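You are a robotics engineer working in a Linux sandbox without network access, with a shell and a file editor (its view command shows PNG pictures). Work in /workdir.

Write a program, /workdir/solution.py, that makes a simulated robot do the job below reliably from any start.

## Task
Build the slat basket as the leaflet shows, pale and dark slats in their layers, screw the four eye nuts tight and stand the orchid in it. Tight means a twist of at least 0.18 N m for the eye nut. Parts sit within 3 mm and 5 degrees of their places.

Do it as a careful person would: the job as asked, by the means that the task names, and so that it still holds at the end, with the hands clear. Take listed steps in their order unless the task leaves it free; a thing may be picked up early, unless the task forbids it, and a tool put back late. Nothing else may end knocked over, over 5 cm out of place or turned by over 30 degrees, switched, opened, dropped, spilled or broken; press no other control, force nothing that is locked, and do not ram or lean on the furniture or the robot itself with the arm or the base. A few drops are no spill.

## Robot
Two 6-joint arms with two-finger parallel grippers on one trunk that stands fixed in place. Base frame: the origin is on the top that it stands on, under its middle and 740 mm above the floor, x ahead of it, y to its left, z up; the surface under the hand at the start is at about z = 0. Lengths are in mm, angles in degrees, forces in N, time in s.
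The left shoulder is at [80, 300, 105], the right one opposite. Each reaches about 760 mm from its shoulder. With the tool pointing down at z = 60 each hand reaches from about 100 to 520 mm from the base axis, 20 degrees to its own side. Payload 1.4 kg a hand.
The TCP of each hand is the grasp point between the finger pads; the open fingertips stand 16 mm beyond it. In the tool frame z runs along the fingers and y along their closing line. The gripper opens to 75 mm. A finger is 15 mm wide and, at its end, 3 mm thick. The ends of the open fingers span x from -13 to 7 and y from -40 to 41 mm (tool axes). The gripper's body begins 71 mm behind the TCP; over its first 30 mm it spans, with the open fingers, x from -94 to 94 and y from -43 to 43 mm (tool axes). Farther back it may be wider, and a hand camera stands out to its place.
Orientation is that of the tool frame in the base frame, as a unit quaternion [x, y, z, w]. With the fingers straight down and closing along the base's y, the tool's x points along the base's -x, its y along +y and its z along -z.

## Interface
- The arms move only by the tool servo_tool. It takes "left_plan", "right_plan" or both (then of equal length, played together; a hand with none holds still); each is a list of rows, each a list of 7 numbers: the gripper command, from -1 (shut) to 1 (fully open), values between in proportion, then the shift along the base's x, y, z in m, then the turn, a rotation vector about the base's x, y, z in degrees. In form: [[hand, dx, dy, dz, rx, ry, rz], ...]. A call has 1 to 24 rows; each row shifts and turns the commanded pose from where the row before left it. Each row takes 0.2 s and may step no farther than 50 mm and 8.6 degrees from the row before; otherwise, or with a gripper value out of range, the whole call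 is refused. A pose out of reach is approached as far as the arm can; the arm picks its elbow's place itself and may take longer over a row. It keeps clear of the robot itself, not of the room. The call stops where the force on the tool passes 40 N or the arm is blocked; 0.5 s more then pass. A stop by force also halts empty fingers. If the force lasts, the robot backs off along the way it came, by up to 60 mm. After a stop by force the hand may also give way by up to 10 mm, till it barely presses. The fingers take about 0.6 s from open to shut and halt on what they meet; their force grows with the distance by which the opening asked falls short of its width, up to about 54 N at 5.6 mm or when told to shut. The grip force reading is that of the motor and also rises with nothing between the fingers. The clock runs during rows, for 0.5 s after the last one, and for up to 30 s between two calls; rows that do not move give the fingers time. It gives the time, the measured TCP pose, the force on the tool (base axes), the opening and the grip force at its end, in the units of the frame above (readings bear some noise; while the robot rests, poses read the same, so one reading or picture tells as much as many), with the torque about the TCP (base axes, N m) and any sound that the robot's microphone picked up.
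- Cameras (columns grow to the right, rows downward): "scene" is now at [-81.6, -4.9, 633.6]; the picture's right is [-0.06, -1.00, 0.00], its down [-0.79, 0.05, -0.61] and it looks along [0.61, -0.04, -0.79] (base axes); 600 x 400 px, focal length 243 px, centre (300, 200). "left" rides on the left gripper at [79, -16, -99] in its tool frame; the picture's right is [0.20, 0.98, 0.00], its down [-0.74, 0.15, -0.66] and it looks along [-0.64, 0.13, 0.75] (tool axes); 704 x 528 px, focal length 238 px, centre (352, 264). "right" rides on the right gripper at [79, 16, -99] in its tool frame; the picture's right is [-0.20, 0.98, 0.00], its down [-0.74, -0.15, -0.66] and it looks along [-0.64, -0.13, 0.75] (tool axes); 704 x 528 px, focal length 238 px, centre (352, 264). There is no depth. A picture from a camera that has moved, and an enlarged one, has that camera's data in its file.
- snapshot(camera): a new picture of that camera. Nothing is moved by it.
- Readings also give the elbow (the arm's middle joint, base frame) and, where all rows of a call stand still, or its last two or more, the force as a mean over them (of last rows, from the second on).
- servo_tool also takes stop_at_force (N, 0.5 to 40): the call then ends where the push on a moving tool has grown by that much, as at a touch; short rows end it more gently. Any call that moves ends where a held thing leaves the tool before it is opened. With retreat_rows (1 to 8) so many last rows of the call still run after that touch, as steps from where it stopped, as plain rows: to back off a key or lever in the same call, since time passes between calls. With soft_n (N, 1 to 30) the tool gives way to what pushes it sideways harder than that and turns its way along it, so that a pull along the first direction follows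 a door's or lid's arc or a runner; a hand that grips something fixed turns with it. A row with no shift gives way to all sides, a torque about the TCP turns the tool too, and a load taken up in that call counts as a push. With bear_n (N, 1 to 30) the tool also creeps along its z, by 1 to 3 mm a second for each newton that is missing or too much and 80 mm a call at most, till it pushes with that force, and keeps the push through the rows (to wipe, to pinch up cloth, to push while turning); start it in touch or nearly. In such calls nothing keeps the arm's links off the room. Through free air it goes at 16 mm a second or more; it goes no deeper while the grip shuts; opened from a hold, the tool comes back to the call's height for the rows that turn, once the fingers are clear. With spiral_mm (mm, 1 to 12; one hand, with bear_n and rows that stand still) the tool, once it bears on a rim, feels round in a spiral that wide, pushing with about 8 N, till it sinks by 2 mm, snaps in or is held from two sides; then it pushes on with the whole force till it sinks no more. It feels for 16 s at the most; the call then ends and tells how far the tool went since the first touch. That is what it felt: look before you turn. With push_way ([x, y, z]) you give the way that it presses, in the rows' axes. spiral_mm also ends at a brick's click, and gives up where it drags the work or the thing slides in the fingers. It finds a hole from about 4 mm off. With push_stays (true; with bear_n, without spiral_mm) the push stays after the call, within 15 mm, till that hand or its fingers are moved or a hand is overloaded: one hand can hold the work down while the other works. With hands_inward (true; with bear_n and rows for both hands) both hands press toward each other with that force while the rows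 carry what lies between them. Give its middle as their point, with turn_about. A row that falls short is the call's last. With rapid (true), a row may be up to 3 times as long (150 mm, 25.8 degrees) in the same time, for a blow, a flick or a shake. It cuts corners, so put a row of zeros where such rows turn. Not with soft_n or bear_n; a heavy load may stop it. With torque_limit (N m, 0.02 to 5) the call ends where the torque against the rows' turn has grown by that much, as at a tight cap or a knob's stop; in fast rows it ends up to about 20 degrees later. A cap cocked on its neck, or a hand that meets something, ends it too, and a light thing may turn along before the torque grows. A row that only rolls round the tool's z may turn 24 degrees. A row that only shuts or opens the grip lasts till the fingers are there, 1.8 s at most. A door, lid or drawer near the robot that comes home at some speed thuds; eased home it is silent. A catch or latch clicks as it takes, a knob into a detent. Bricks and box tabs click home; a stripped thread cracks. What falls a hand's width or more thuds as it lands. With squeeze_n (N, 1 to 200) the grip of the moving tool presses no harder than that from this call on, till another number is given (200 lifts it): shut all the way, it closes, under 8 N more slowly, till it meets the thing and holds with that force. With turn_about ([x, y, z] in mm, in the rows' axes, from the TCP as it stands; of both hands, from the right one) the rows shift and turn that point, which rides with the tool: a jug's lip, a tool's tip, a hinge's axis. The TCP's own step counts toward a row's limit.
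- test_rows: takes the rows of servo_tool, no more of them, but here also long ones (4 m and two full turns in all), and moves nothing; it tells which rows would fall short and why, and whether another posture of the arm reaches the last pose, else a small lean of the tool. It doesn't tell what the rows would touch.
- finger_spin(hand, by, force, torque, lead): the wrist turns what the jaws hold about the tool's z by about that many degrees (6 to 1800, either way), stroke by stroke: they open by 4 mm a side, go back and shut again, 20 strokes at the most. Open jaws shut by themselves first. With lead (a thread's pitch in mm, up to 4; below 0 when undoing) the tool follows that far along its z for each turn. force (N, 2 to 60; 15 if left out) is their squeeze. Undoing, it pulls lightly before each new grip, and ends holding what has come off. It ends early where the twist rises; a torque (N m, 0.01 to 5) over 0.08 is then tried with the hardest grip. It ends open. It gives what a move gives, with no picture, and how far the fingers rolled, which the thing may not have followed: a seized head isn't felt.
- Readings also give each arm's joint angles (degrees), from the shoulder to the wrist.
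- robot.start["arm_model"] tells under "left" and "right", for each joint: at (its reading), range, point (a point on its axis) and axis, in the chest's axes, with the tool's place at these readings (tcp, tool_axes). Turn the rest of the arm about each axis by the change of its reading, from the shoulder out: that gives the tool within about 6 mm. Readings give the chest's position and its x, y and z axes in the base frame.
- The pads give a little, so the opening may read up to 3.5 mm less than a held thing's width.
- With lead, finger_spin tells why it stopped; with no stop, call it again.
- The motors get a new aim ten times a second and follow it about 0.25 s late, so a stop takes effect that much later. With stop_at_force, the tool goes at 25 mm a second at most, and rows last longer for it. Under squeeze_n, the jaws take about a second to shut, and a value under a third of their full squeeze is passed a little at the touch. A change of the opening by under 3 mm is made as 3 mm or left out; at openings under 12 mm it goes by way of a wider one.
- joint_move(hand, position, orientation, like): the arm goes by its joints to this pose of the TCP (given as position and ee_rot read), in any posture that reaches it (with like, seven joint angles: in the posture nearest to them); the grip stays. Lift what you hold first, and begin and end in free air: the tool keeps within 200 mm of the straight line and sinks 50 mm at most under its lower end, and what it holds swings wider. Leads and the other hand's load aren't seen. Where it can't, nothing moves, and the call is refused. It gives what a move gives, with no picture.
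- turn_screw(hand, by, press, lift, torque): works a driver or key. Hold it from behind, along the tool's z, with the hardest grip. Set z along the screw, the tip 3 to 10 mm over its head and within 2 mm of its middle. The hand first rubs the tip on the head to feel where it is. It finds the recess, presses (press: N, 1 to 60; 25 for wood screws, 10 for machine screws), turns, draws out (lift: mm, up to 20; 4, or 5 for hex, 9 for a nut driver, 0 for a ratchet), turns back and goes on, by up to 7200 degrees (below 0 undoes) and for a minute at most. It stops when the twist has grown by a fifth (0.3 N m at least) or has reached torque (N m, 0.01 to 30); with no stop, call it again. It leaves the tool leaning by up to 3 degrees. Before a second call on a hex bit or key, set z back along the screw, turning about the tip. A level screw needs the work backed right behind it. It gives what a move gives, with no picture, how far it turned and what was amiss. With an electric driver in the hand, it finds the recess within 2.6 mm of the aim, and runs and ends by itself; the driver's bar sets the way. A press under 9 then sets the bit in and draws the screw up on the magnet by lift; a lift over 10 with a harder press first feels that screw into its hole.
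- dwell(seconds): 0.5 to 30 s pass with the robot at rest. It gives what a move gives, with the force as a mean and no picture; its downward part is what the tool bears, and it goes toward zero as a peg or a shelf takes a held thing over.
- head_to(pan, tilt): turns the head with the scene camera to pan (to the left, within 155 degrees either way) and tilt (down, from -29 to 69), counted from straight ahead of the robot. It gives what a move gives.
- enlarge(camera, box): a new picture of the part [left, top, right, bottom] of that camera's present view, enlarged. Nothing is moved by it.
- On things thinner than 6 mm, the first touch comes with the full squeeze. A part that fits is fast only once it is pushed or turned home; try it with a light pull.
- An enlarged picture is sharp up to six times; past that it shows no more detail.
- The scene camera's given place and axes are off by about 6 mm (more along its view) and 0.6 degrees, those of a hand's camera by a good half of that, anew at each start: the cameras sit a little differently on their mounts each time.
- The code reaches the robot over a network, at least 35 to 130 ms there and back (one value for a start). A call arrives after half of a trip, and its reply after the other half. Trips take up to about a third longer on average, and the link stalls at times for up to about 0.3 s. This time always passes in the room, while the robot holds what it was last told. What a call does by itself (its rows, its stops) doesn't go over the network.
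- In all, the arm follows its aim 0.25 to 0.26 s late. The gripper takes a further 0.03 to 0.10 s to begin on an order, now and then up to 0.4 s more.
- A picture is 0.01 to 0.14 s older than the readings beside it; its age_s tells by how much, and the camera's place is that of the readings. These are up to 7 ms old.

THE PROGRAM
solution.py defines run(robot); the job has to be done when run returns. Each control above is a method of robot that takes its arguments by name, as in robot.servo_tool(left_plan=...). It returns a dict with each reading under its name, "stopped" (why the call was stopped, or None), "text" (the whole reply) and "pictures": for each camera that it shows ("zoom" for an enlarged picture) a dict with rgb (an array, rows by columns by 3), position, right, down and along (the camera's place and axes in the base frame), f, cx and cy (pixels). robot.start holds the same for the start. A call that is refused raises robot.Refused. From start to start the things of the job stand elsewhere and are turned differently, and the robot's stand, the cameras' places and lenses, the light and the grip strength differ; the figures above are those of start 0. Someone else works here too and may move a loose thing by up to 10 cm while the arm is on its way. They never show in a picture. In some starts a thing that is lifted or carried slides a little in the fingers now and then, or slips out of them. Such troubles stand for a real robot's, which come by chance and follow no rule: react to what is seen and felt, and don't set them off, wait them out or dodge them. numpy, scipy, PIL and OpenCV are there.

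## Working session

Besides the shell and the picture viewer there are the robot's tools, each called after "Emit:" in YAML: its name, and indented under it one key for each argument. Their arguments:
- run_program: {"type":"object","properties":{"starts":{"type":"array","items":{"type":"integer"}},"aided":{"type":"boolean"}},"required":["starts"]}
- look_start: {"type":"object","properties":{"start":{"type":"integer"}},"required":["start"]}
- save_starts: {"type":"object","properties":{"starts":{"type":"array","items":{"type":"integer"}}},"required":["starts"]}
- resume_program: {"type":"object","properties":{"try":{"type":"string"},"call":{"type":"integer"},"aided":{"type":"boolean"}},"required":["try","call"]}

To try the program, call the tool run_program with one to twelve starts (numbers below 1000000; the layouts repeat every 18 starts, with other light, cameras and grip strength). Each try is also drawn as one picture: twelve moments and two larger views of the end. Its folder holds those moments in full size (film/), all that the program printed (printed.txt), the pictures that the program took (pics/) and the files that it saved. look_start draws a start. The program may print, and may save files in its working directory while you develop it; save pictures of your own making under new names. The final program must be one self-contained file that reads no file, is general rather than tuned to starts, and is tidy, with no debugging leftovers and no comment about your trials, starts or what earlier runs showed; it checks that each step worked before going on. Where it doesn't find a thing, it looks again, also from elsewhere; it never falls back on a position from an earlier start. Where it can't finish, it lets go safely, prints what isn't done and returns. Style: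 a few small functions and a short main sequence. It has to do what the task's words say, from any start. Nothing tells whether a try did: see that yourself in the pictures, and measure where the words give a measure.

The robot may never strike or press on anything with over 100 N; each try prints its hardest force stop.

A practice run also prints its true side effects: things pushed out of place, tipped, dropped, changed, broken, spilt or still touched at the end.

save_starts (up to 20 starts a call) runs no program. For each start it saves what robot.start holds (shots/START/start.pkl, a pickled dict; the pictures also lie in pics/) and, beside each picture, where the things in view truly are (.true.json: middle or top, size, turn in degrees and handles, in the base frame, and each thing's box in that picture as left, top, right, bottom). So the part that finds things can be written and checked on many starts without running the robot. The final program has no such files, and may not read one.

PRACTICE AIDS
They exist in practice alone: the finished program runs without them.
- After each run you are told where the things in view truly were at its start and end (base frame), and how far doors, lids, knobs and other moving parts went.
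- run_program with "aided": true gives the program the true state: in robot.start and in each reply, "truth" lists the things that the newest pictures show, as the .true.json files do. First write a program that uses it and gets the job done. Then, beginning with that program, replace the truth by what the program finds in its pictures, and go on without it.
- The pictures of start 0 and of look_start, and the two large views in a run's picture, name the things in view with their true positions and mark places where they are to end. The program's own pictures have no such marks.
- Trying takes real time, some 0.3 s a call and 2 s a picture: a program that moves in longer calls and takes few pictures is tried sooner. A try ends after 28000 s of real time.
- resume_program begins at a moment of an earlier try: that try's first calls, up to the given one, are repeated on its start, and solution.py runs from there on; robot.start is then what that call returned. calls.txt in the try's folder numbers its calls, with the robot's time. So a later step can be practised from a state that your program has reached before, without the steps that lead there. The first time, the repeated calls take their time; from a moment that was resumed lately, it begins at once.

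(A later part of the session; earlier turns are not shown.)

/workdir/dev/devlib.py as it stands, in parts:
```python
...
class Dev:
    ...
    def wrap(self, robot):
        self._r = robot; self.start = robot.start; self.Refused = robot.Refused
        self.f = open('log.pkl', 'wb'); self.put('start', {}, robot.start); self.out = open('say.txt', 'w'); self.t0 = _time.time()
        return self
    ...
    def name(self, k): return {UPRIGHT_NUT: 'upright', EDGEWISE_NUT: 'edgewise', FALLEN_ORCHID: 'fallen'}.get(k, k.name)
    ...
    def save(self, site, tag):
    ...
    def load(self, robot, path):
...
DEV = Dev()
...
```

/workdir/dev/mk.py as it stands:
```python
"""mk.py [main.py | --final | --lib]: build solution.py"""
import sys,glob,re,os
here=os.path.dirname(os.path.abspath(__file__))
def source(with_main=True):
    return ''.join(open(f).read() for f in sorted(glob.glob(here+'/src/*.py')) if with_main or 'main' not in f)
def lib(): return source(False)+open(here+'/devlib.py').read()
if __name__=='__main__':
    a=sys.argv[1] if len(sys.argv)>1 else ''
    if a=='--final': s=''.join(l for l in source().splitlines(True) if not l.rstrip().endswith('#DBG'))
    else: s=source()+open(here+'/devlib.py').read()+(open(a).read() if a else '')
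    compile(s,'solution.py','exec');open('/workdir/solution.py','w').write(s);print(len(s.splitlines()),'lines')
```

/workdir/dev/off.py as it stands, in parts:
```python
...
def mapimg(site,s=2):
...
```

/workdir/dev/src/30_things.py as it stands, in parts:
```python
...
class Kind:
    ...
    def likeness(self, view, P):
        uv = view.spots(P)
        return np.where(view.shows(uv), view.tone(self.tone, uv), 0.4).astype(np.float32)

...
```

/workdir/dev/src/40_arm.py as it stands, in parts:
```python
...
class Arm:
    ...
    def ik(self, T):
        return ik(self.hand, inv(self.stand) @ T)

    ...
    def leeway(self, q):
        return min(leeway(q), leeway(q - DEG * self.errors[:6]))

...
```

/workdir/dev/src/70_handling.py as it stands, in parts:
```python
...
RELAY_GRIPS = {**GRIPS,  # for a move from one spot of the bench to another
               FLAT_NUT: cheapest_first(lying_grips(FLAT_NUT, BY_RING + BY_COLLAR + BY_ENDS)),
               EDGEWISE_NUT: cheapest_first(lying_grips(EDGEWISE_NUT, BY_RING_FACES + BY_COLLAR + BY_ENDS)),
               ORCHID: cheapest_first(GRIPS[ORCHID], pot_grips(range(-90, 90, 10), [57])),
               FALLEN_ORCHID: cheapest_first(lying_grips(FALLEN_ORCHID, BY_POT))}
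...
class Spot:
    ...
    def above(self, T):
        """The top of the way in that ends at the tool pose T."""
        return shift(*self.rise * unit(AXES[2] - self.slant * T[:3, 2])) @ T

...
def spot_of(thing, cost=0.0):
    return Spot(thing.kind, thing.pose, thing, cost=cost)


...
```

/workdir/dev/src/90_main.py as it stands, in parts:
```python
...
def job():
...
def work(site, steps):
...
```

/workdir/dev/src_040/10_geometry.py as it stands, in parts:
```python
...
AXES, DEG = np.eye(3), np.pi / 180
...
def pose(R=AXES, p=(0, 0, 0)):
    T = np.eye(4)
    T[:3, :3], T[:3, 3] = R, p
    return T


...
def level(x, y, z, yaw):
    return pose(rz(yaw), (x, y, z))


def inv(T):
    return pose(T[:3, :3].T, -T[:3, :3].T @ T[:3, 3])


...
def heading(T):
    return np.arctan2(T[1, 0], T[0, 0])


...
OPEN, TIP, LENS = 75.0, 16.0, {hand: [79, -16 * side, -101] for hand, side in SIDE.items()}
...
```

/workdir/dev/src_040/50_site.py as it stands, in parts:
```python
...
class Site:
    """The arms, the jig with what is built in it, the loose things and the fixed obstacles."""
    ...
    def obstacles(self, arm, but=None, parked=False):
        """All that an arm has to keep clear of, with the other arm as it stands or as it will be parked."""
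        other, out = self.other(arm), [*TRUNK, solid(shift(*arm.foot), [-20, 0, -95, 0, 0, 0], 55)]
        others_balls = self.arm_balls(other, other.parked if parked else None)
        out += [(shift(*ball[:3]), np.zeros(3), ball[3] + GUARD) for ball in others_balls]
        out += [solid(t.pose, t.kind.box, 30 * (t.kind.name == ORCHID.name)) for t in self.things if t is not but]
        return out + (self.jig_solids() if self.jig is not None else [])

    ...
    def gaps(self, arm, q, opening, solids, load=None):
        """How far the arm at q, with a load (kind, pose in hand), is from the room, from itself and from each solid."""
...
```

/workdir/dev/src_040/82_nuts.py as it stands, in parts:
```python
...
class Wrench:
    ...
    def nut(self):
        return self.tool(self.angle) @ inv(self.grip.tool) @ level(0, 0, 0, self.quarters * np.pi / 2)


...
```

```bash
cd /workdir/dev; cat > /tmp/a.py <<'EOF'
import sys; sys.path.insert(0,'/workdir/dev'); from off import *
ims=[]
for f in ('state_trouble_1057.pkl','state_18_1276.pkl'):
    site=DEV.load(None,'/workdir/runs/039_start125/'+f)
    print([(DEV.name(t.kind),t.pose[:2,3].round(),round(heading(t.pose@inv(t.kind.rest))/DEG),round(float(t.score),2),t.failures) for t in site.things])
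    ims.append(mapimg(site,3)[150:700,600:1400])
    if 'trouble' in f: nut=[t for t in site.things if t.kind.name=='eye nut'][0]
    else: site.things.append(nut)
    arm=site.arms[1]; sp=spot_of(nut); rows=[]
    for g in RELAY_GRIPS[nut.kind]:
        for turn in (pose(),level(0,0,0,np.pi)):
            T=sp.pose@turn@g.tool; top=sp.above(T); q=arm.ik(T); lw=min(arm.leeway(q),arm.leeway(arm.ik(top)))
            if lw>-2 and T[2,2]<0:
                so=site.obstacles(arm,nut,parked=True); gg=[site.gaps(arm,arm.ik(X),o,so) for X,o in ((T,g.opening),(top,OPEN))]
                rows.append((round(g.cost,1),g.width,round(lw,1),round(np.arccos(-T[2,2])/DEG),[(round(x.min(),1),int(x.argmin())) for x in gg]))
    for r in sorted(rows,key=lambda r:-r[2])[:10]: print(r)
Image.fromarray(np.hstack(ims)).save('/tmp/m.png')
EOF
python3 /tmp/a.py 2>&1 | sed 's/np.float64//g; s/np.float32//g'
```

```text
[('eye nut', array([ 634., -404.]), -35, 0.73, 0), ('orchid', array([ 379., -310.]), -2, 0.55, 0)]
(3.5, 18.0, (55.8), 49, [((-24.6), 1), ((-60.6), 1)])
(4.5, 18.0, (55.8), 49, [((-22.9), 1), ((-60.6), 1)])
(4.3, 18.0, (54.7), 49, [((-23.8), 1), ((-63.6), 1)])
(5.3, 18.0, (54.7), 49, [((-22.0), 1), ((-63.6), 1)])
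(2.1, 28.0, (54.4), 46, [((-11.6), 1), ((-30.7), 1)])
(3.1, 28.0, (54.4), 46, [((-7.4), 1), ((-30.7), 1)])
(1.6, 27.5, (53.6), 46, [((-23.1), 1), ((-31.1), 1)])
(2.6, 27.5, (53.6), 46, [((-19.0), 1), ((-31.1), 1)])
(4.3, 18.0, (53.5), 49, [((-24.8), 1), ((-57.9), 1)])
(5.3, 18.0, (53.5), 49, [((-24.2), 1), ((-57.9), 1)])
[('orchid', array([ 377., -309.]), -8, 0.98, 0)]
(3.5, 18.0, (55.8), 49, [((-3.6), 0), ((-12.9), 1)])
(4.5, 18.0, (55.8), 49, [((2.1), 1), ((-12.9), 1)])
(4.3, 18.0, (54.7), 49, [((-17.0), 1), ((-21.5), 1)])
(5.3, 18.0, (54.7), 49, [((-17.0), 1), ((-21.5), 1)])
(2.1, 28.0, (54.4), 46, [((-7.9), 1), ((-14.6), 1)])
(3.1, 28.0, (54.4), 46, [((-1.2), 1), ((-14.6), 1)])
(1.6, 27.5, (53.6), 46, [((-19.4), 1), ((-22.8), 1)])
(2.6, 27.5, (53.6), 46, [((-15.5), 1), ((-22.8), 1)])
(4.3, 18.0, (53.5), 49, [((-3.6), 0), ((1.7), 1)])
(5.3, 18.0, (53.5), 49, [((2.6), 0), ((1.7), 1)])
```

View /tmp/m.png

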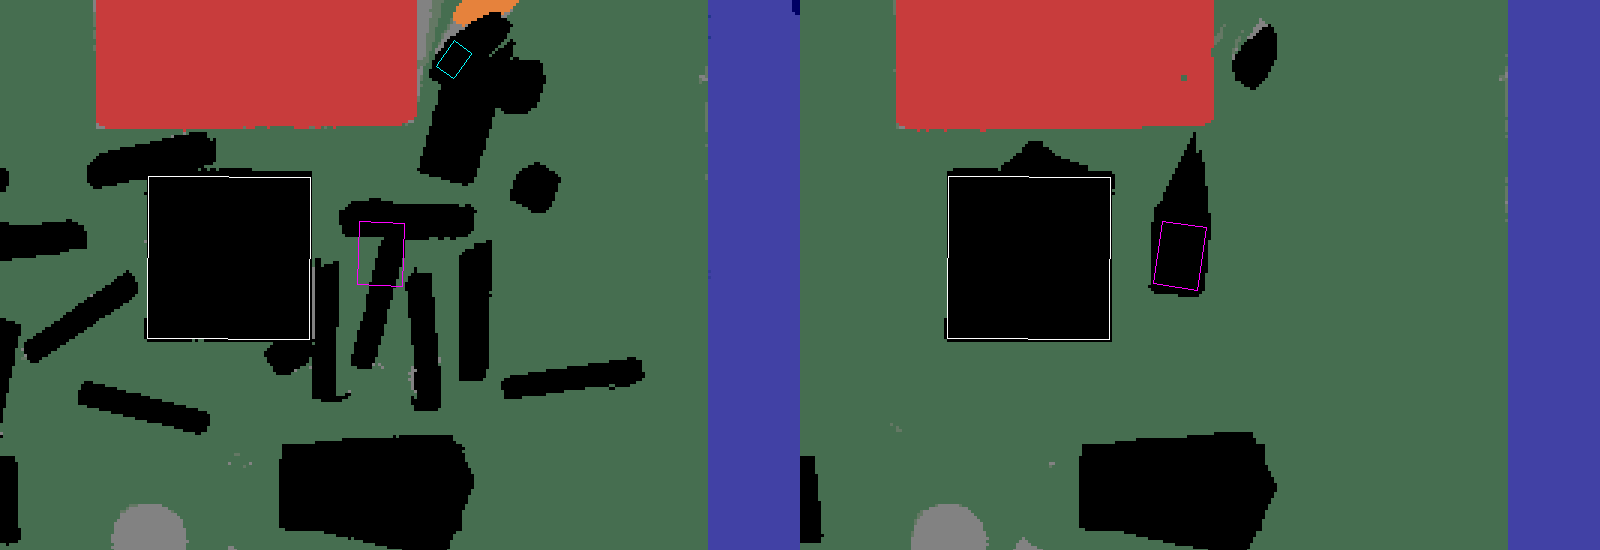

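```bash
cd /workdir/dev; cat > /tmp/main.py <<'EOF'


def run(robot):
    robot = DEV.wrap(robot)
    a = 1000 * float(robot.start["left_position"][0] + robot.start["pictures"]["scene"]["position"][0])
    DEV.wrong = (3.5 * np.cos(a), 3.5 * np.sin(a), 0)
    work(Site(robot), job())
EOF
python3 mk.py /tmp/main.py
```

```text
2376 lines
```

Emit:
run_program:
  starts: [1008,2000,2005,2006,2009,2013,2014,2002,2015,2003,2010,2011]
  aided: true

```text
start 1008: the program ran to its end; ended at 2435 s after 1155 calls; force stops 0; side effects: none; picture: runs/043_start1008/film.png
truly, at the start (base frame, mm): pale slat middle [278.0, 14.0, 7.0], turned 4.0 degrees; pale slat middle [362.0, 109.0, 7.0], turned -6.0 degrees; pale slat middle [331.0, 155.0, 7.0], turned 2.0 degrees; pale slat middle [302.0, 203.0, 7.0], turned 179.0 degrees; dark slat middle [182.0, -151.0, 7.0], turned -82.0 degrees; dark slat middle [311.0, -293.0, 7.0], turned -9.0 degrees; dark slat middle [298.0, -364.0, 7.0], turned -5.0 degrees; dark slat middle [266.0, -424.0, 7.0], turned -5.0 degrees; pale slat middle [270.0, 254.0, 7.0], turned 10.0 degrees; pale slat middle [363.0, 314.0, 7.0], turned -3.0 degrees; pale slat middle [426.0, 399.0, 7.0], turned 1.0 degrees; pale slat middle [511.0, 158.0, 7.0], turned -101.0 degrees; dark slat middle [262.0, -506.0, 7.0], turned 178.0 degrees; dark slat middle [472.0, -551.0, 7.0], turned 10.0 degrees; basket orchid middle [612.0, -359.0, 72.0], turned -1.0 degrees; eye nut middle [539.0, -442.0, 7.0], turned 162.0 degrees
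truly, at the end (base frame, mm): pale slat middle [440.0, -106.0, 44.0], turned -91.0 degrees; pale slat middle [377.0, -167.0, 30.0], turned -1.0 degrees; pale slat middle [380.0, -42.0, 30.0], turned -1.0 degrees; pale slat middle [315.0, -103.0, 44.0], turned 89.0 degrees; dark slat middle [377.0, -168.0, 58.0], turned 179.0 degrees; dark slat middle [316.0, -105.0, 72.0], turned 89.0 degrees; dark slat middle [439.0, -107.0, 72.0], turned 89.0 degrees; dark slat middle [379.0, -44.0, 58.0], turned -1.0 degrees; pale slat middle [376.0, -168.0, 86.0], turned 179.0 degrees; pale slat middle [379.0, -44.0, 86.0], turned -1.0 degrees; pale slat middle [439.0, -107.0, 100.0], turned -91.0 degrees; pale slat middle [316.0, -105.0, 100.0], turned -91.0 degrees; dark slat middle [377.0, -167.0, 114.0], turned 179.0 degrees; dark slat middle [380.0, -44.0, 114.0], turned -1.0 degrees; basket orchid middle [378.0, -102.0, 108.0], turned 90.0 degrees; eye nut middle [441.0, -44.0, 140.0], turned 92.0 degrees

start 2000: the program ran to its end; ended at 3876 s after 1894 calls; force stops 0; side effects: none; picture: runs/043_start2000/film.png
truly, at the start (base frame, mm): pale slat middle [311.0, -17.0, 7.0], turned 0.0 degrees; pale slat middle [282.0, 68.0, 7.0], turned 2.0 degrees; pale slat middle [307.0, 105.0, 7.0], turned 0.0 degrees; pale slat middle [307.0, 359.0, 7.0], turned 40.0 degrees; dark slat middle [266.0, -298.0, 7.0], turned -9.0 degrees; dark slat middle [310.0, -368.0, 7.0], turned 3.0 degrees; dark slat middle [348.0, -418.0, 7.0], turned 3.0 degrees; dark slat middle [343.0, -468.0, 7.0], turned 1.0 degrees; pale slat middle [267.0, 193.0, 7.0], turned -13.0 degrees; pale slat middle [239.0, 261.0, 7.0], turned -3.0 degrees; pale slat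 middle [421.0, 97.0, 7.0], turned -92.0 degrees; pale slat middle [473.0, 99.0, 7.0], turned -98.0 degrees; dark slat middle [295.0, -511.0, 7.0], turned -3.0 degrees; dark slat middle [594.0, -549.0, 7.0], turned 93.0 degrees; basket orchid middle [492.0, -514.0, 72.0], turned -10.0 degrees; eye nut middle [404.0, -284.0, 7.0], turned 96.0 degrees
truly, at the end (base frame, mm): pale slat middle [376.0, -217.0, 30.0], turned -1.0 degrees; pale slat middle [380.0, -94.0, 30.0], turned -1.0 degrees; pale slat middle [440.0, -157.0, 44.0], turned -91.0 degrees; pale slat middle [377.0, -217.0, 86.0], turned 179.0 degrees; dark slat middle [377.0, -217.0, 58.0], turned -1.0 degrees; dark slat middle [379.0, -94.0, 58.0], turned -1.0 degrees; dark slat middle [316.0, -154.0, 72.0], turned 89.0 degrees; dark slat middle [377.0, -217.0, 114.0], turned -1.0 degrees; pale slat middle [440.0, -157.0, 100.0], turned 89.0 degrees; pale slat middle [317.0, -155.0, 100.0], turned -91.0 degrees; pale slat middle [316.0, -154.0, 44.0], turned -91.0 degrees; pale slat middle [379.0, -93.0, 86.0], turned -1.0 degrees; dark slat middle [440.0, -157.0, 72.0], turned 89.0 degrees; dark slat middle [378.0, -93.0, 114.0], turned 179.0 degrees; eye nut middle [317.0, -92.0, 140.0], turned -162.0 degrees; eye nut middle [441.0, -94.0, 140.0], turned 72.0 degrees
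Trouble: the right arm was stopped: stopped in row 12 (right hand): the held thing left the tool; the commanded pose is now the measured one
Trouble: the right arm was stopped: stopped in row 4 (right hand): the held thing left the tool; the commanded pose is now the measured one
Trouble: the right arm was stopped: its way is out of reach
Trouble: no eye nut was found
Trouble: the right arm was stopped: its way is out of reach
Trouble: the orchid's pot does not show in the basket
Trouble: the orchid's pot does not show in the basket
Trouble: the right arm was stopped: its way is out of reach
Trouble: the orchid's pot does not show in the basket
Trouble: the orchid's pot does not show in the basket
Trouble: the orchid's pot does not show in the basket
Trouble: the orchid's pot does not show in the basket
Trouble: the orchid's pot does not show in the basket
Gave up, as the orchid's pot does not show in the basket. Not done: centre the orchid

start 2005: the program ran to its end; ended at 2515 s after 1165 calls; force stops 0; side effects: none; picture: runs/043_start2005/film.png
truly, at the start (base frame, mm): pale slat middle [333.0, 337.0, 7.0], turned -161.0 degrees; pale slat middle [303.0, 410.0, 7.0], turned -5.0 degrees; pale slat middle [306.0, 465.0, 7.0], turned -2.0 degrees; pale slat middle [323.0, 505.0, 7.0], turned -1.0 degrees; dark slat middle [264.0, 43.0, 7.0], turned -170.0 degrees; dark slat middle [305.0, -22.0, 7.0], turned 3.0 degrees; dark slat middle [311.0, -67.0, 7.0], turned 1.0 degrees; dark slat middle [320.0, -128.0, 7.0], turned 177.0 degrees; pale slat middle [188.0, 582.0, 7.0], turned -13.0 degrees; pale slat middle [164.0, 695.0, 7.0], turned -16.0 degrees; pale slat middle [492.0, 601.0, 7.0], turned 137.0 degrees; pale slat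 middle [471.0, 380.0, 7.0], turned -71.0 degrees; dark slat middle [164.0, -139.0, 7.0], turned 74.0 degrees; dark slat middle [443.0, -38.0, 7.0], turned -94.0 degrees; basket orchid middle [353.0, -289.0, 72.0], turned 89.0 degrees; eye nut middle [387.0, -171.0, 7.0], turned 160.0 degrees
truly, at the end (base frame, mm): pale slat middle [441.0, 195.0, 44.0], turned 89.0 degrees; pale slat middle [377.0, 134.0, 30.0], turned -1.0 degrees; pale slat middle [379.0, 258.0, 30.0], turned -1.0 degrees; pale slat middle [376.0, 134.0, 86.0], turned -1.0 degrees; dark slat middle [376.0, 133.0, 58.0], turned 179.0 degrees; dark slat middle [379.0, 258.0, 58.0], turned -1.0 degrees; dark slat middle [440.0, 195.0, 72.0], turned -91.0 degrees; dark slat middle [377.0, 133.0, 114.0], turned 179.0 degrees; pale slat middle [317.0, 197.0, 44.0], turned -91.0 degrees; pale slat middle [440.0, 194.0, 100.0], turned 89.0 degrees; pale slat middle [317.0, 197.0, 100.0], turned -91.0 degrees; pale slat middle [379.0, 258.0, 86.0], turned -1.0 degrees; dark slat middle [316.0, 197.0, 72.0], turned 89.0 degrees; dark slat middle [380.0, 257.0, 114.0], turned -1.0 degrees; basket orchid middle [379.0, 198.0, 108.0], turned 90.0 degrees; eye nut middle [315.0, 134.0, 140.0], turned 131.0 degrees
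Trouble: the left arm was stopped: stopped in row 4 (left hand): the held thing left the tool; the commanded pose is now the measured one

start 2006: the simulator could not run this start; take another

start 2009: the program ran to its end; ended at 2501 s after 1194 calls; force stops 0; side effects: none; picture: runs/043_start2009/film.png
truly, at the start (base frame, mm): pale slat middle [315.0, 57.0, 7.0], turned -8.0 degrees; pale slat middle [339.0, 102.0, 7.0], turned 0.0 degrees; pale slat middle [312.0, 159.0, 7.0], turned 1.0 degrees; pale slat middle [245.0, 204.0, 7.0], turned -5.0 degrees; dark slat middle [171.0, -156.0, 7.0], turned 28.0 degrees; dark slat middle [318.0, -287.0, 7.0], turned 12.0 degrees; dark slat middle [382.0, -360.0, 7.0], turned -180.0 degrees; dark slat middle [297.0, -433.0, 7.0], turned 9.0 degrees; pale slat middle [451.0, 333.0, 7.0], turned -84.0 degrees; pale slat middle [281.0, 399.0, 7.0], turned -94.0 degrees; pale slat middle [449.0, 101.0, 7.0], turned -87.0 degrees; pale slat middle [517.0, 134.0, 7.0], turned -90.0 degrees; dark slat middle [258.0, -541.0, 7.0], turned 171.0 degrees; dark slat middle [505.0, -538.0, 7.0], turned 174.0 degrees; basket orchid middle [461.0, -460.0, 72.0], turned -80.0 degrees; eye nut middle [503.0, -31.0, 7.0], turned -21.0 degrees
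truly, at the end (base frame, mm): pale slat middle [376.0, -168.0, 30.0], turned -1.0 degrees; pale slat middle [379.0, -43.0, 30.0], turned -1.0 degrees; pale slat middle [377.0, -168.0, 86.0], turned -1.0 degrees; pale slat middle [315.0, -103.0, 44.0], turned -91.0 degrees; dark slat middle [376.0, -168.0, 114.0], turned -1.0 degrees; dark slat middle [376.0, -168.0, 58.0], turned -1.0 degrees; dark slat middle [316.0, -105.0, 72.0], turned -91.0 degrees; dark slat middle [440.0, -107.0, 72.0], turned 89.0 degrees; pale slat middle [439.0, -106.0, 100.0], turned -91.0 degrees; pale slat middle [379.0, -43.0, 86.0], turned 180.0 degrees; pale slat middle [440.0, -106.0, 44.0], turned -91.0 degrees; pale slat middle [316.0, -105.0, 100.0], turned -91.0 degrees; dark slat middle [378.0, -43.0, 58.0], turned 179.0 degrees; dark slat middle [380.0, -44.0, 114.0], turned 179.0 degrees; basket orchid middle [379.0, -102.0, 108.0], turned 90.0 degrees; eye nut middle [315.0, -166.0, 140.0], turned 25.0 degrees

start 2013: the program ran to its end; ended at 2683 s after 1232 calls; force stops 0; side effects: none; picture: runs/043_start2013/film.png
truly, at the start (base frame, mm): pale slat middle [273.0, 5.0, 7.0], turned 0.0 degrees; pale slat middle [243.0, 63.0, 7.0], turned -8.0 degrees; pale slat middle [203.0, 136.0, 7.0], turned -174.0 degrees; pale slat middle [144.0, -108.0, 7.0], turned 114.0 degrees; dark slat middle [230.0, -304.0, 7.0], turned 11.0 degrees; dark slat middle [371.0, -636.0, 7.0], turned -97.0 degrees; dark slat middle [287.0, -410.0, 7.0], turned 1.0 degrees; dark slat middle [259.0, -362.0, 7.0], turned 6.0 degrees; pale slat middle [220.0, 211.0, 7.0], turned -11.0 degrees; pale slat middle [240.0, 346.0, 7.0], turned -135.0 degrees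; pale slat middle [379.0, 114.0, 7.0], turned -86.0 degrees; pale slat middle [456.0, 167.0, 7.0], turned 104.0 degrees; dark slat middle [140.0, -575.0, 7.0], turned 168.0 degrees; dark slat middle [420.0, -345.0, 7.0], turned -88.0 degrees; basket orchid middle [475.0, -532.0, 72.0], turned -6.0 degrees; eye nut middle [137.0, -472.0, 7.0], turned 45.0 degrees
truly, at the end (base frame, mm): pale slat middle [328.0, -94.0, 30.0], turned -1.0 degrees; pale slat middle [328.0, -217.0, 86.0], turned -1.0 degrees; pale slat middle [265.0, -155.0, 44.0], turned -91.0 degrees; pale slat middle [326.0, -218.0, 30.0], turned -1.0 degrees; dark slat middle [328.0, -94.0, 114.0], turned -1.0 degrees; dark slat middle [267.0, -155.0, 72.0], turned 90.0 degrees; dark slat middle [326.0, -218.0, 58.0], turned -1.0 degrees; dark slat middle [328.0, -217.0, 114.0], turned -1.0 degrees; pale slat middle [267.0, -155.0, 100.0], turned -91.0 degrees; pale slat middle [390.0, -157.0, 100.0], turned 90.0 degrees; pale slat middle [389.0, -157.0, 44.0], turned -91.0 degrees; pale slat middle [329.0, -93.0, 86.0], turned 180.0 degrees; dark slat middle [328.0, -93.0, 58.0], turned 179.0 degrees; dark slat middle [389.0, -157.0, 72.0], turned 89.0 degrees; basket orchid middle [328.0, -152.0, 108.0], turned 90.0 degrees; eye nut middle [389.0, -218.0, 140.0], turned 101.0 degrees

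start 2014: the program ran to its end; ended at 2222 s after 1107 calls; force stops 0; side effects: none; picture: runs/043_start2014/film.png
truly, at the start (base frame, mm): pale slat middle [254.0, 35.0, 7.0], turned 11.0 degrees; pale slat middle [284.0, 102.0, 7.0], turned 10.0 degrees; pale slat middle [273.0, 174.0, 7.0], turned -1.0 degrees; pale slat middle [453.0, 310.0, 7.0], turned -175.0 degrees; dark slat middle [331.0, -283.0, 7.0], turned -159.0 degrees; dark slat middle [178.0, -129.0, 7.0], turned 91.0 degrees; dark slat middle [287.0, -372.0, 7.0], turned -3.0 degrees; dark slat middle [399.0, -446.0, 7.0], turned 0.0 degrees; pale slat middle [266.0, 302.0, 7.0], turned -16.0 degrees; pale slat middle [366.0, 247.0, 7.0], turned 179.0 degrees; pale slat middle [449.0, 123.0, 7.0], turned -91.0 degrees; pale slat middle [497.0, 69.0, 7.0], turned -87.0 degrees; dark slat middle [312.0, -609.0, 7.0], turned -12.0 degrees; dark slat middle [461.0, -327.0, 7.0], turned -105.0 degrees; basket orchid middle [549.0, -528.0, 72.0], turned -172.0 degrees; eye nut middle [536.0, -381.0, 7.0], turned -35.0 degrees
truly, at the end (base frame, mm): pale slat middle [377.0, -168.0, 30.0], turned -1.0 degrees; pale slat middle [379.0, -44.0, 30.0], turned -1.0 degrees; pale slat middle [315.0, -105.0, 44.0], turned -91.0 degrees; pale slat middle [379.0, -44.0, 86.0], turned 179.0 degrees; dark slat middle [440.0, -107.0, 72.0], turned -91.0 degrees; dark slat middle [377.0, -168.0, 58.0], turned -1.0 degrees; dark slat middle [378.0, -44.0, 58.0], turned -1.0 degrees; dark slat middle [317.0, -105.0, 72.0], turned 89.0 degrees; pale slat middle [317.0, -105.0, 100.0], turned -91.0 degrees; pale slat middle [378.0, -168.0, 86.0], turned -1.0 degrees; pale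 slat middle [439.0, -107.0, 44.0], turned -91.0 degrees; pale slat middle [440.0, -107.0, 100.0], turned -91.0 degrees; dark slat middle [378.0, -168.0, 114.0], turned -1.0 degrees; dark slat middle [378.0, -44.0, 114.0], turned 179.0 degrees; basket orchid middle [378.0, -107.0, 108.0], turned -92.0 degrees; eye nut middle [439.0, -168.0, 140.0], turned 101.0 degrees

start 2002: the program ran to its end; ended at 3078 s after 1588 calls; force stops 0; side effects: none; picture: runs/043_start2002/film.png
truly, at the start (base frame, mm): pale slat middle [287.0, -42.0, 7.0], turned 0.0 degrees; pale slat middle [208.0, 16.0, 7.0], turned 5.0 degrees; pale slat middle [444.0, 165.0, 7.0], turned 101.0 degrees; pale slat middle [299.0, 98.0, 7.0], turned -3.0 degrees; dark slat middle [282.0, -328.0, 7.0], turned -9.0 degrees; dark slat middle [271.0, -394.0, 7.0], turned -5.0 degrees; dark slat middle [301.0, -444.0, 7.0], turned 2.0 degrees; dark slat middle [260.0, -506.0, 7.0], turned 1.0 degrees; pale slat middle [323.0, 184.0, 7.0], turned -16.0 degrees; pale slat middle [118.0, 137.0, 7.0], turned -21.0 degrees; pale slat middle [353.0, -87.0, 7.0], turned -1.0 degrees; pale slat middle [508.0, 66.0, 7.0], turned -83.0 degrees; dark slat middle [206.0, -655.0, 7.0], turned -64.0 degrees; dark slat middle [424.0, -494.0, 7.0], turned 100.0 degrees; basket orchid middle [566.0, -604.0, 72.0], turned -79.0 degrees; eye nut middle [406.0, -678.0, 7.0], turned -16.0 degrees
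truly, at the end (base frame, mm): pale slat middle [380.0, -142.0, 30.0], turned -1.0 degrees; pale slat middle [441.0, -207.0, 44.0], turned 89.0 degrees; pale slat middle [317.0, -203.0, 100.0], turned 89.0 degrees; pale slat middle [316.0, -205.0, 44.0], turned 89.0 degrees; dark slat middle [439.0, -207.0, 72.0], turned 89.0 degrees; dark slat middle [377.0, -268.0, 58.0], turned -1.0 degrees; dark slat middle [379.0, -143.0, 58.0], turned -1.0 degrees; dark slat middle [379.0, -143.0, 114.0], turned -1.0 degrees; pale slat middle [378.0, -144.0, 86.0], turned 179.0 degrees; pale slat middle [377.0, -268.0, 86.0], turned 179.0 degrees; pale slat middle [441.0, -207.0, 100.0], turned -91.0 degrees; dark slat middle [317.0, -205.0, 72.0], turned 89.0 degrees; dark slat middle [377.0, -268.0, 114.0], turned 179.0 degrees; basket orchid middle [382.0, -204.0, 108.0], turned 89.0 degrees; eye nut middle [439.0, -268.0, 140.0], turned 90.0 degrees; eye nut middle [315.0, -266.0, 140.0], turned 6.0 degrees
Trouble: the right arm was stopped: stopped in row 4 (right hand): the held thing left the tool; the commanded pose is now the measured one
Trouble: the orchid's pot does not show in the basket
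Trouble: the orchid's pot does not show in the basket
Trouble: the orchid's pot does not show in the basket
Trouble: the orchid's pot does not show in the basket
Trouble: the orchid's pot does not show in the basket
Trouble: the orchid's pot does not show in the basket
Trouble: the orchid's pot does not show in the basket
Trouble: the orchid's pot does not show in the basket
Gave up, as the orchid's pot does not show in the basket. Not done: centre the orchid

start 2015: the program ran to its end; ended at 2815 s after 1293 calls; force stops 0; side effects: none; picture: runs/043_start2015/film.png
truly, at the start (base frame, mm): pale slat middle [502.0, 277.0, 7.0], turned 74.0 degrees; pale slat middle [178.0, 9.0, 7.0], turned -104.0 degrees; pale slat middle [296.0, 93.0, 7.0], turned -55.0 degrees; pale slat middle [242.0, 396.0, 7.0], turned 21.0 degrees; dark slat middle [275.0, -234.0, 7.0], turned -2.0 degrees; dark slat middle [315.0, -303.0, 7.0], turned -15.0 degrees; dark slat middle [264.0, -368.0, 7.0], turned 6.0 degrees; dark slat middle [301.0, -433.0, 7.0], turned -1.0 degrees; pale slat middle [205.0, 205.0, 7.0], turned -10.0 degrees; pale slat middle [340.0, 326.0, 7.0], turned 4.0 degrees; pale slat middle [396.0, 173.0, 7.0], turned -82.0 degrees; pale slat middle [505.0, -1.0, 7.0], turned 102.0 degrees; dark slat middle [217.0, -558.0, 7.0], turned 99.0 degrees; dark slat middle [428.0, -340.0, 7.0], turned -90.0 degrees; basket orchid middle [535.0, -407.0, 72.0], turned -17.0 degrees; eye nut middle [642.0, -406.0, 7.0], turned -126.0 degrees
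truly, at the end (base frame, mm): pale slat middle [379.0, -43.0, 86.0], turned 0.0 degrees; pale slat middle [376.0, -168.0, 30.0], turned 179.0 degrees; pale slat middle [379.0, -44.0, 30.0], turned 179.0 degrees; pale slat middle [440.0, -105.0, 100.0], turned -90.0 degrees; dark slat middle [378.0, -43.0, 114.0], turned 0.0 degrees; dark slat middle [378.0, -43.0, 58.0], turned 0.0 degrees; dark slat middle [378.0, -167.0, 58.0], turned 0.0 degrees; dark slat middle [440.0, -106.0, 72.0], turned 89.0 degrees; pale slat middle [317.0, -104.0, 100.0], turned -91.0 degrees; pale slat middle [316.0, -105.0, 44.0], turned -90.0 degrees; pale slat middle [439.0, -106.0, 44.0], turned -91.0 degrees; pale slat middle [378.0, -167.0, 86.0], turned 0.0 degrees; dark slat middle [317.0, -104.0, 72.0], turned -90.0 degrees; dark slat middle [378.0, -167.0, 114.0], turned 180.0 degrees; basket orchid middle [377.0, -102.0, 108.0], turned 87.0 degrees; eye nut middle [441.0, -44.0, 140.0], turned 87.0 degrees
Trouble: no eye nut can be gripped
Trouble: no eye nut can be gripped

start 2003: the program ran to its end; ended at 2617 s after 1218 calls; force stops 0; side effects: none; picture: runs/043_start2003/film.png
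truly, at the start (base frame, mm): pale slat middle [171.0, -27.0, 7.0], turned -164.0 degrees; pale slat middle [225.0, 110.0, 7.0], turned 6.0 degrees; pale slat middle [300.0, 164.0, 7.0], turned 1.0 degrees; pale slat middle [323.0, 205.0, 7.0], turned -1.0 degrees; dark slat middle [198.0, -226.0, 7.0], turned 0.0 degrees; dark slat middle [207.0, -304.0, 7.0], turned 13.0 degrees; dark slat middle [328.0, -363.0, 7.0], turned -4.0 degrees; dark slat middle [278.0, -539.0, 7.0], turned -154.0 degrees; pale slat middle [155.0, 230.0, 7.0], turned 102.0 degrees; pale slat middle [420.0, 355.0, 7.0], turned 56.0 degrees; pale slat middle [435.0, 85.0, 7.0], turned 85.0 degrees; pale slat middle [499.0, 170.0, 7.0], turned 96.0 degrees; dark slat middle [234.0, -428.0, 7.0], turned 16.0 degrees; dark slat middle [477.0, -405.0, 7.0], turned 2.0 degrees; basket orchid middle [473.0, -479.0, 72.0], turned -14.0 degrees; eye nut middle [360.0, -416.0, 7.0], turned -9.0 degrees
truly, at the end (base frame, mm): pale slat middle [317.0, -104.0, 44.0], turned -91.0 degrees; pale slat middle [377.0, -168.0, 30.0], turned -1.0 degrees; pale slat middle [440.0, -107.0, 44.0], turned 88.0 degrees; pale slat middle [379.0, -43.0, 86.0], turned -1.0 degrees; dark slat middle [316.0, -105.0, 72.0], turned 89.0 degrees; dark slat middle [377.0, -168.0, 114.0], turned -1.0 degrees; dark slat middle [378.0, -44.0, 58.0], turned -1.0 degrees; dark slat middle [440.0, -107.0, 72.0], turned -91.0 degrees; pale slat middle [377.0, -168.0, 86.0], turned -1.0 degrees; pale slat middle [316.0, -104.0, 100.0], turned -91.0 degrees; pale slat middle [378.0, -43.0, 30.0], turned -1.0 degrees; pale slat middle [439.0, -107.0, 100.0], turned 89.0 degrees; dark slat middle [376.0, -168.0, 58.0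], turned -1.0 degrees; dark slat middle [378.0, -44.0, 114.0], turned -1.0 degrees; basket orchid middle [376.0, -102.0, 108.0], turned 90.0 degrees; eye nut middle [441.0, -44.0, 140.0], turned 80.0 degrees

start 2010: the program ran to its end; ended at 2563 s after 1159 calls; force stops 0; side effects: none; picture: runs/043_start2010/film.png
truly, at the start (base frame, mm): pale slat middle [337.0, 155.0, 7.0], turned 170.0 degrees; pale slat middle [323.0, 105.0, 7.0], turned 1.0 degrees; pale slat middle [410.0, 374.0, 7.0], turned 155.0 degrees; pale slat middle [323.0, 205.0, 7.0], turned -1.0 degrees; dark slat middle [250.0, -250.0, 7.0], turned 16.0 degrees; dark slat middle [266.0, -315.0, 7.0], turned 3.0 degrees; dark slat middle [283.0, -367.0, 7.0], turned 2.0 degrees; dark slat middle [315.0, -409.0, 7.0], turned -2.0 degrees; pale slat middle [425.0, 264.0, 7.0], turned -8.0 degrees; pale slat middle [192.0, 298.0, 7.0], turned 49.0 degrees; pale slat middle [465.0, 135.0, 7.0], turned -93.0 degrees; pale slat middle [215.0, 34.0, 7.0], turned 18.0 degrees; dark slat middle [327.0, -550.0, 7.0], turned 92.0 degrees; dark slat middle [440.0, -357.0, 7.0], turned -80.0 degrees; basket orchid middle [656.0, -400.0, 72.0], turned -66.0 degrees; eye nut middle [191.0, -161.0, 7.0], turned 20.0 degrees
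truly, at the end (base frame, mm): pale slat middle [439.0, -105.0, 44.0], turned 89.0 degrees; pale slat middle [378.0, -44.0, 30.0], turned -1.0 degrees; pale slat middle [439.0, -105.0, 100.0], turned 89.0 degrees; pale slat middle [376.0, -168.0, 86.0], turned 179.0 degrees; dark slat middle [378.0, -43.0, 114.0], turned -1.0 degrees; dark slat middle [376.0, -167.0, 114.0], turned -1.0 degrees; dark slat middle [377.0, -168.0, 58.0], turned -1.0 degrees; dark slat middle [379.0, -44.0, 58.0], turned -1.0 degrees; pale slat middle [378.0, -43.0, 86.0], turned -1.0 degrees; pale slat middle [316.0, -105.0, 100.0], turned -91.0 degrees; pale slat middle [316.0, -104.0, 44.0], turned -91.0 degrees; pale slat middle [378.0, -168.0, 30.0], turned -1.0 degrees; dark slat middle [439.0, -107.0, 72.0], turned -90.0 degrees; dark slat middle [316.0, -105.0, 72.0], turned 89.0 degrees; basket orchid middle [378.0, -103.0, 108.0], turned 87.0 degrees; eye nut middle [315.0, -166.0, 140.0], turned 26.0 degrees
Trouble: the left arm was stopped: its way is out of reach

start 2011: the program ran to its end; ended at 2652 s after 1262 calls; force stops 0; side effects: none; picture: runs/043_start2011/film.png
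truly, at the start (base frame, mm): pale slat middle [505.0, -135.0, 7.0], turned 103.0 degrees; pale slat middle [132.0, -89.0, 7.0], turned 16.0 degrees; pale slat middle [344.0, 56.0, 7.0], turned 19.0 degrees; pale slat middle [375.0, 279.0, 7.0], turned 19.0 degrees; dark slat middle [211.0, -251.0, 7.0], turned -103.0 degrees; dark slat middle [304.0, -397.0, 7.0], turned 58.0 degrees; dark slat middle [240.0, -656.0, 7.0], turned -146.0 degrees; dark slat middle [318.0, -523.0, 7.0], turned -6.0 degrees; pale slat middle [222.0, 155.0, 7.0], turned 16.0 degrees; pale slat middle [457.0, 216.0, 7.0], turned -2.0 degrees; pale slat middle [466.0, 98.0, 7.0], turned 97.0 degrees; pale slat middle [536.0, 101.0, 7.0], turned -88.0 degrees; dark slat middle [323.0, -565.0, 7.0], turned 0.0 degrees; dark slat middle [514.0, -374.0, 7.0], turned -84.0 degrees; basket orchid middle [610.0, -476.0, 72.0], turned -7.0 degrees; eye nut middle [576.0, -581.0, 7.0], turned -1.0 degrees
truly, at the end (base frame, mm): pale slat middle [380.0, -143.0, 30.0], turned -1.0 degrees; pale slat middle [378.0, -268.0, 30.0], turned -1.0 degrees; pale slat middle [440.0, -206.0, 44.0], turned 89.0 degrees; pale slat middle [441.0, -207.0, 100.0], turned -91.0 degrees; dark slat middle [441.0, -207.0, 72.0], turned -91.0 degrees; dark slat middle [377.0, -268.0, 58.0], turned -1.0 degrees; dark slat middle [378.0, -268.0, 114.0], turned -1.0 degrees; dark slat middle [379.0, -143.0, 58.0], turned -1.0 degrees; pale slat middle [316.0, -205.0, 44.0], turned 89.0 degrees; pale slat middle [380.0, -143.0, 86.0], turned 179.0 degrees; pale slat middle [378.0, -268.0, 86.0], turned -1.0 degrees; pale slat middle [316.0, -205.0, 100.0], turned -91.0 degrees; dark slat middle [317.0, -205.0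, 72.0], turned 89.0 degrees; dark slat middle [380.0, -143.0, 114.0], turned -1.0 degrees; basket orchid middle [379.0, -201.0, 108.0], turned 91.0 degrees; eye nut middle [441.0, -144.0, 140.0], turned 56.0 degrees
Trouble: the left arm was stopped: stopped in row 7 (left hand): the held thing left the tool; the commanded pose is now the measured one
Trouble: an eye nut has slid out too far to be turned
```

```bash
cd /workdir; ls dev dev/src; cat dev/src/85_orchid.py
```

```text
dev:
armfit.py
ba.py
base.py
data.py
devlib.py
e.py
e1.py
e2.py
e3.py
e4.py
ed.py
ends.py
ends2.py
final_040.py
fits.pkl
fits2.pkl
go.py
gt.py
gt2.py
inject.py
jig.py
kin.py
m1.py
maps.py
mk.py
mont.py
nutlib.txt
off.py
p.npy
rec.py
s.sh
slats.pkl
src
src_032
src_036
src_037
src_038
src_039
src_040
st
t.py
t.sh
t2.py
truejig.py
vis.py

dev/src:
10_geometry.py
20_vision.py
30_things.py
40_arm.py
50_site.py
60_survey.py
70_handling.py
80_basket.py
82_nuts.py
85_orchid.py
90_main.py


# ---------------------------------------------------------------- the orchid

def drawn_back(T):
    """Where the open hand is clear of the leaves, for a tool pose on the pot."""
    return shift(z=10) @ T @ shift(z=-75)


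def set_orchid_down(arm, place, seat):
    T = place @ inv(seat)
    arm.arrive(shift(z=6) @ T, 0.8, [seat[:3, 3]], 5)
    arm.straight(shift(z=-1) @ T, 1.5)
    say(" orchid", (inv(place) @ arm.where() @ seat)[:3, 3], arm.value("contact_force"))  #DBG
    let_go(arm, OPEN, drawn_back(T))


def stand_orchid(site):
    """Stand it in the middle of the basket, if it can be done with the leaves across the floor's slats."""
    spots = [Spot(ORCHID, site.jig @ level(0, 0, FLOOR_TOP, yaw * DEG), rise=145, slant=0, cost=7 * (yaw != 90))
             for yaw in (90, 60, 120, 30, 150, 0)]
    move = fetch(site, ORCHID, spots)
    carry(site, move)
    arm, seat, place = move.arm, move.arm.held[1], inv(site.jig) @ move.target.pose @ move.give.turn
    T = sight_basket(site, arm) @ place @ inv(seat)
    arm.arrive(shift(z=115) @ T, 2.0, tries=2)
    arm.straight(shift(z=25) @ T, 6.0, stop_at_force=20)
    sighted = sight_basket(site, arm) @ place
    sighted = shift(*DEV.wrong) @ sighted  #DBG
    set_orchid_down(arm, sighted, seat)
    leaves_shown = ORCHID.by_leaves(arm.look(), sighted)[1]
    say(" stands", leaves_shown)  #DBG
    if leaves_shown < 0.25:
        raise Mishap("the orchid does not stand in the basket")
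    site.built.append((ORCHID, place))


def look_from_head(site, points):
    whole = site.robot.snapshot(camera="scene")["pictures"]["scene"]
    box = Lens(whole, given_pose(whole)).box_round(points, 10)
    picture = site.robot.enlarge(camera="scene", box=box)["pictures"]["zoom"]
    return View(picture, given_pose(picture), table_hue(picture["rgb"][200:]))


def sight_orchid(site, view, place):
    """Where in the basket the orchid stands."""
    jig = Fit(view, slide(view, site.jig, site.jig_edges, 50), site.jig_edges, spread(10, 1.5), (12, 8, 5, 3, 2))
    guesses = [jig.pose @ shift(*aside) @ place for aside in np.r_[np.zeros((1, 3)), circle(5, 0, 6)]]
    pot = best_fit(view, guesses, pot_rim_edges, spread([6, 6, 0.05], 0.05), (6, 4, 3, 2))
    say(" head", jig.share, pot.share, (inv(jig.pose) @ pot.pose)[:3, 3] - place[:3, 3])  #DBG
    if min(jig.share, pot.share) < 0.4:
        raise Mishap("the orchid's pot does not show in the basket")
    return inv(jig.pose) @ pot.pose


def shift_orchid(site, arm, stands, place):
    """Take the standing orchid once more, and move it by just as much as it is off its place."""
    tool = site.move.grip.tool
    travel(site, arm, arm.ik(drawn_back(site.jig @ stands @ tool)))
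    basket = sight_basket(site, arm)
    T = basket @ stands @ tool
    off = arm.settle(T, 4.0)
    say(" again", off)  #DBG
    if np.linalg.norm(off) > 4 or abs(arm.set_jaws(0.0) - site.move.grip.width) > 2.2:
        raise Mishap("the orchid could not be gripped in the basket")
    set_orchid_down(arm, basket @ place, seat_in_hand(tool, T, off))


def centre_orchid(site):
    """A hand's camera judges the held pot's distance poorly, so the head checks where it has come to stand."""
    arm, place = site.move.arm, site.built[-1][1]
    for within in (1.8, 2.0, 2.3, 2.6):
        park(site, arm)
        stands = sight_orchid(site, look_from_head(site, apply(site.jig, JIG_HULL)), place)
        if apart(stands, place) < within:
            return
        shift_orchid(site, arm, stands, place)
    raise Mishap("the orchid does not come to the basket's middle")
```

```bash
cd /workdir; ls runs | tail -15; ls runs/043_start2000 | head -40; grep ' head' runs/043_start2000/say.txt | tail -30; echo; grep ' head' runs/043_start2002/say.txt | tail -30
```

```text
040_start1022
040_start1025
041_start113
042_start113
043_start1008
043_start2000
043_start2002
043_start2003
043_start2005
043_start2009
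043_start2010
043_start2011
043_start2013
043_start2014
043_start2015
calls.txt
film
film.png
log.pkl
pics
printed.txt
say.txt
solution.py
state_-1_8.pkl
state_0_140.pkl
state_10_450.pkl
state_11_506.pkl
state_12_545.pkl
state_13_568.pkl
state_14_788.pkl
state_15_929.pkl
state_16_1080.pkl
state_17_1238.pkl
state_18_1454.pkl
state_19_1543.pkl
state_1_183.pkl
state_2_203.pkl
state_3_227.pkl
state_4_260.pkl
state_5_281.pkl
state_6_306.pkl
state_7_349.pkl
state_8_372.pkl
state_9_422.pkl
state_trouble_1238.pkl
state_trouble_1478.pkl
state_trouble_1547.pkl
state_trouble_1549.pkl
state_trouble_1595.pkl
state_trouble_1656.pkl
state_trouble_1716.pkl
state_trouble_1776.pkl
state_trouble_1834.pkl
state_trouble_1894.pkl
state_trouble_592.pkl
[1547 3423s 3371r]  head 0.28 0.14 [ 5.68 13.66  0.  ]
[1549 3423s 3372r]  head 0.28 0.14 [ 1.42 13.5   0.  ]
[1656 3563s 3455r]  head 0.27 0.0 [ 0.  0. -0.]
[1716 3642s 3513r]  head 0.27 0.0 [ 0.  0. -0.]
[1776 3720s 3588r]  head 0.27 0.0 [ 0.  0. -0.]
[1834 3797s 3647r]  head 0.27 0.0 [ 0.  0. -0.]
[1894 3875s 3704r]  head 0.27 0.0 [ 0.  0. -0.]

[1220 2574s 2666r]  head 0.45 0.18 [-2.8  -8.18  0.  ]
[1222 2574s 2668r]  head 0.46 0.15 [-2.65 -7.9   0.  ]
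[1283 2659s 2725r]  head 0.44 0.17 [-2.84 -8.06  0.  ]
[1344 2743s 2781r]  head 0.45 0.17 [-3.39 -2.24  0.  ]
[1405 2827s 2830r]  head 0.45 0.15 [-2.72 -7.79  0.  ]
[1466 2910s 2878r]  head 0.45 0.18 [-2.91 -8.72  0.  ]
[1527 2994s 2926r]  head 0.45 0.17 [ 1.89 -8.39  0.  ]
[1588 3078s 2975r]  head 0.46 0.15 [-3.22 -7.8   0.  ]
```

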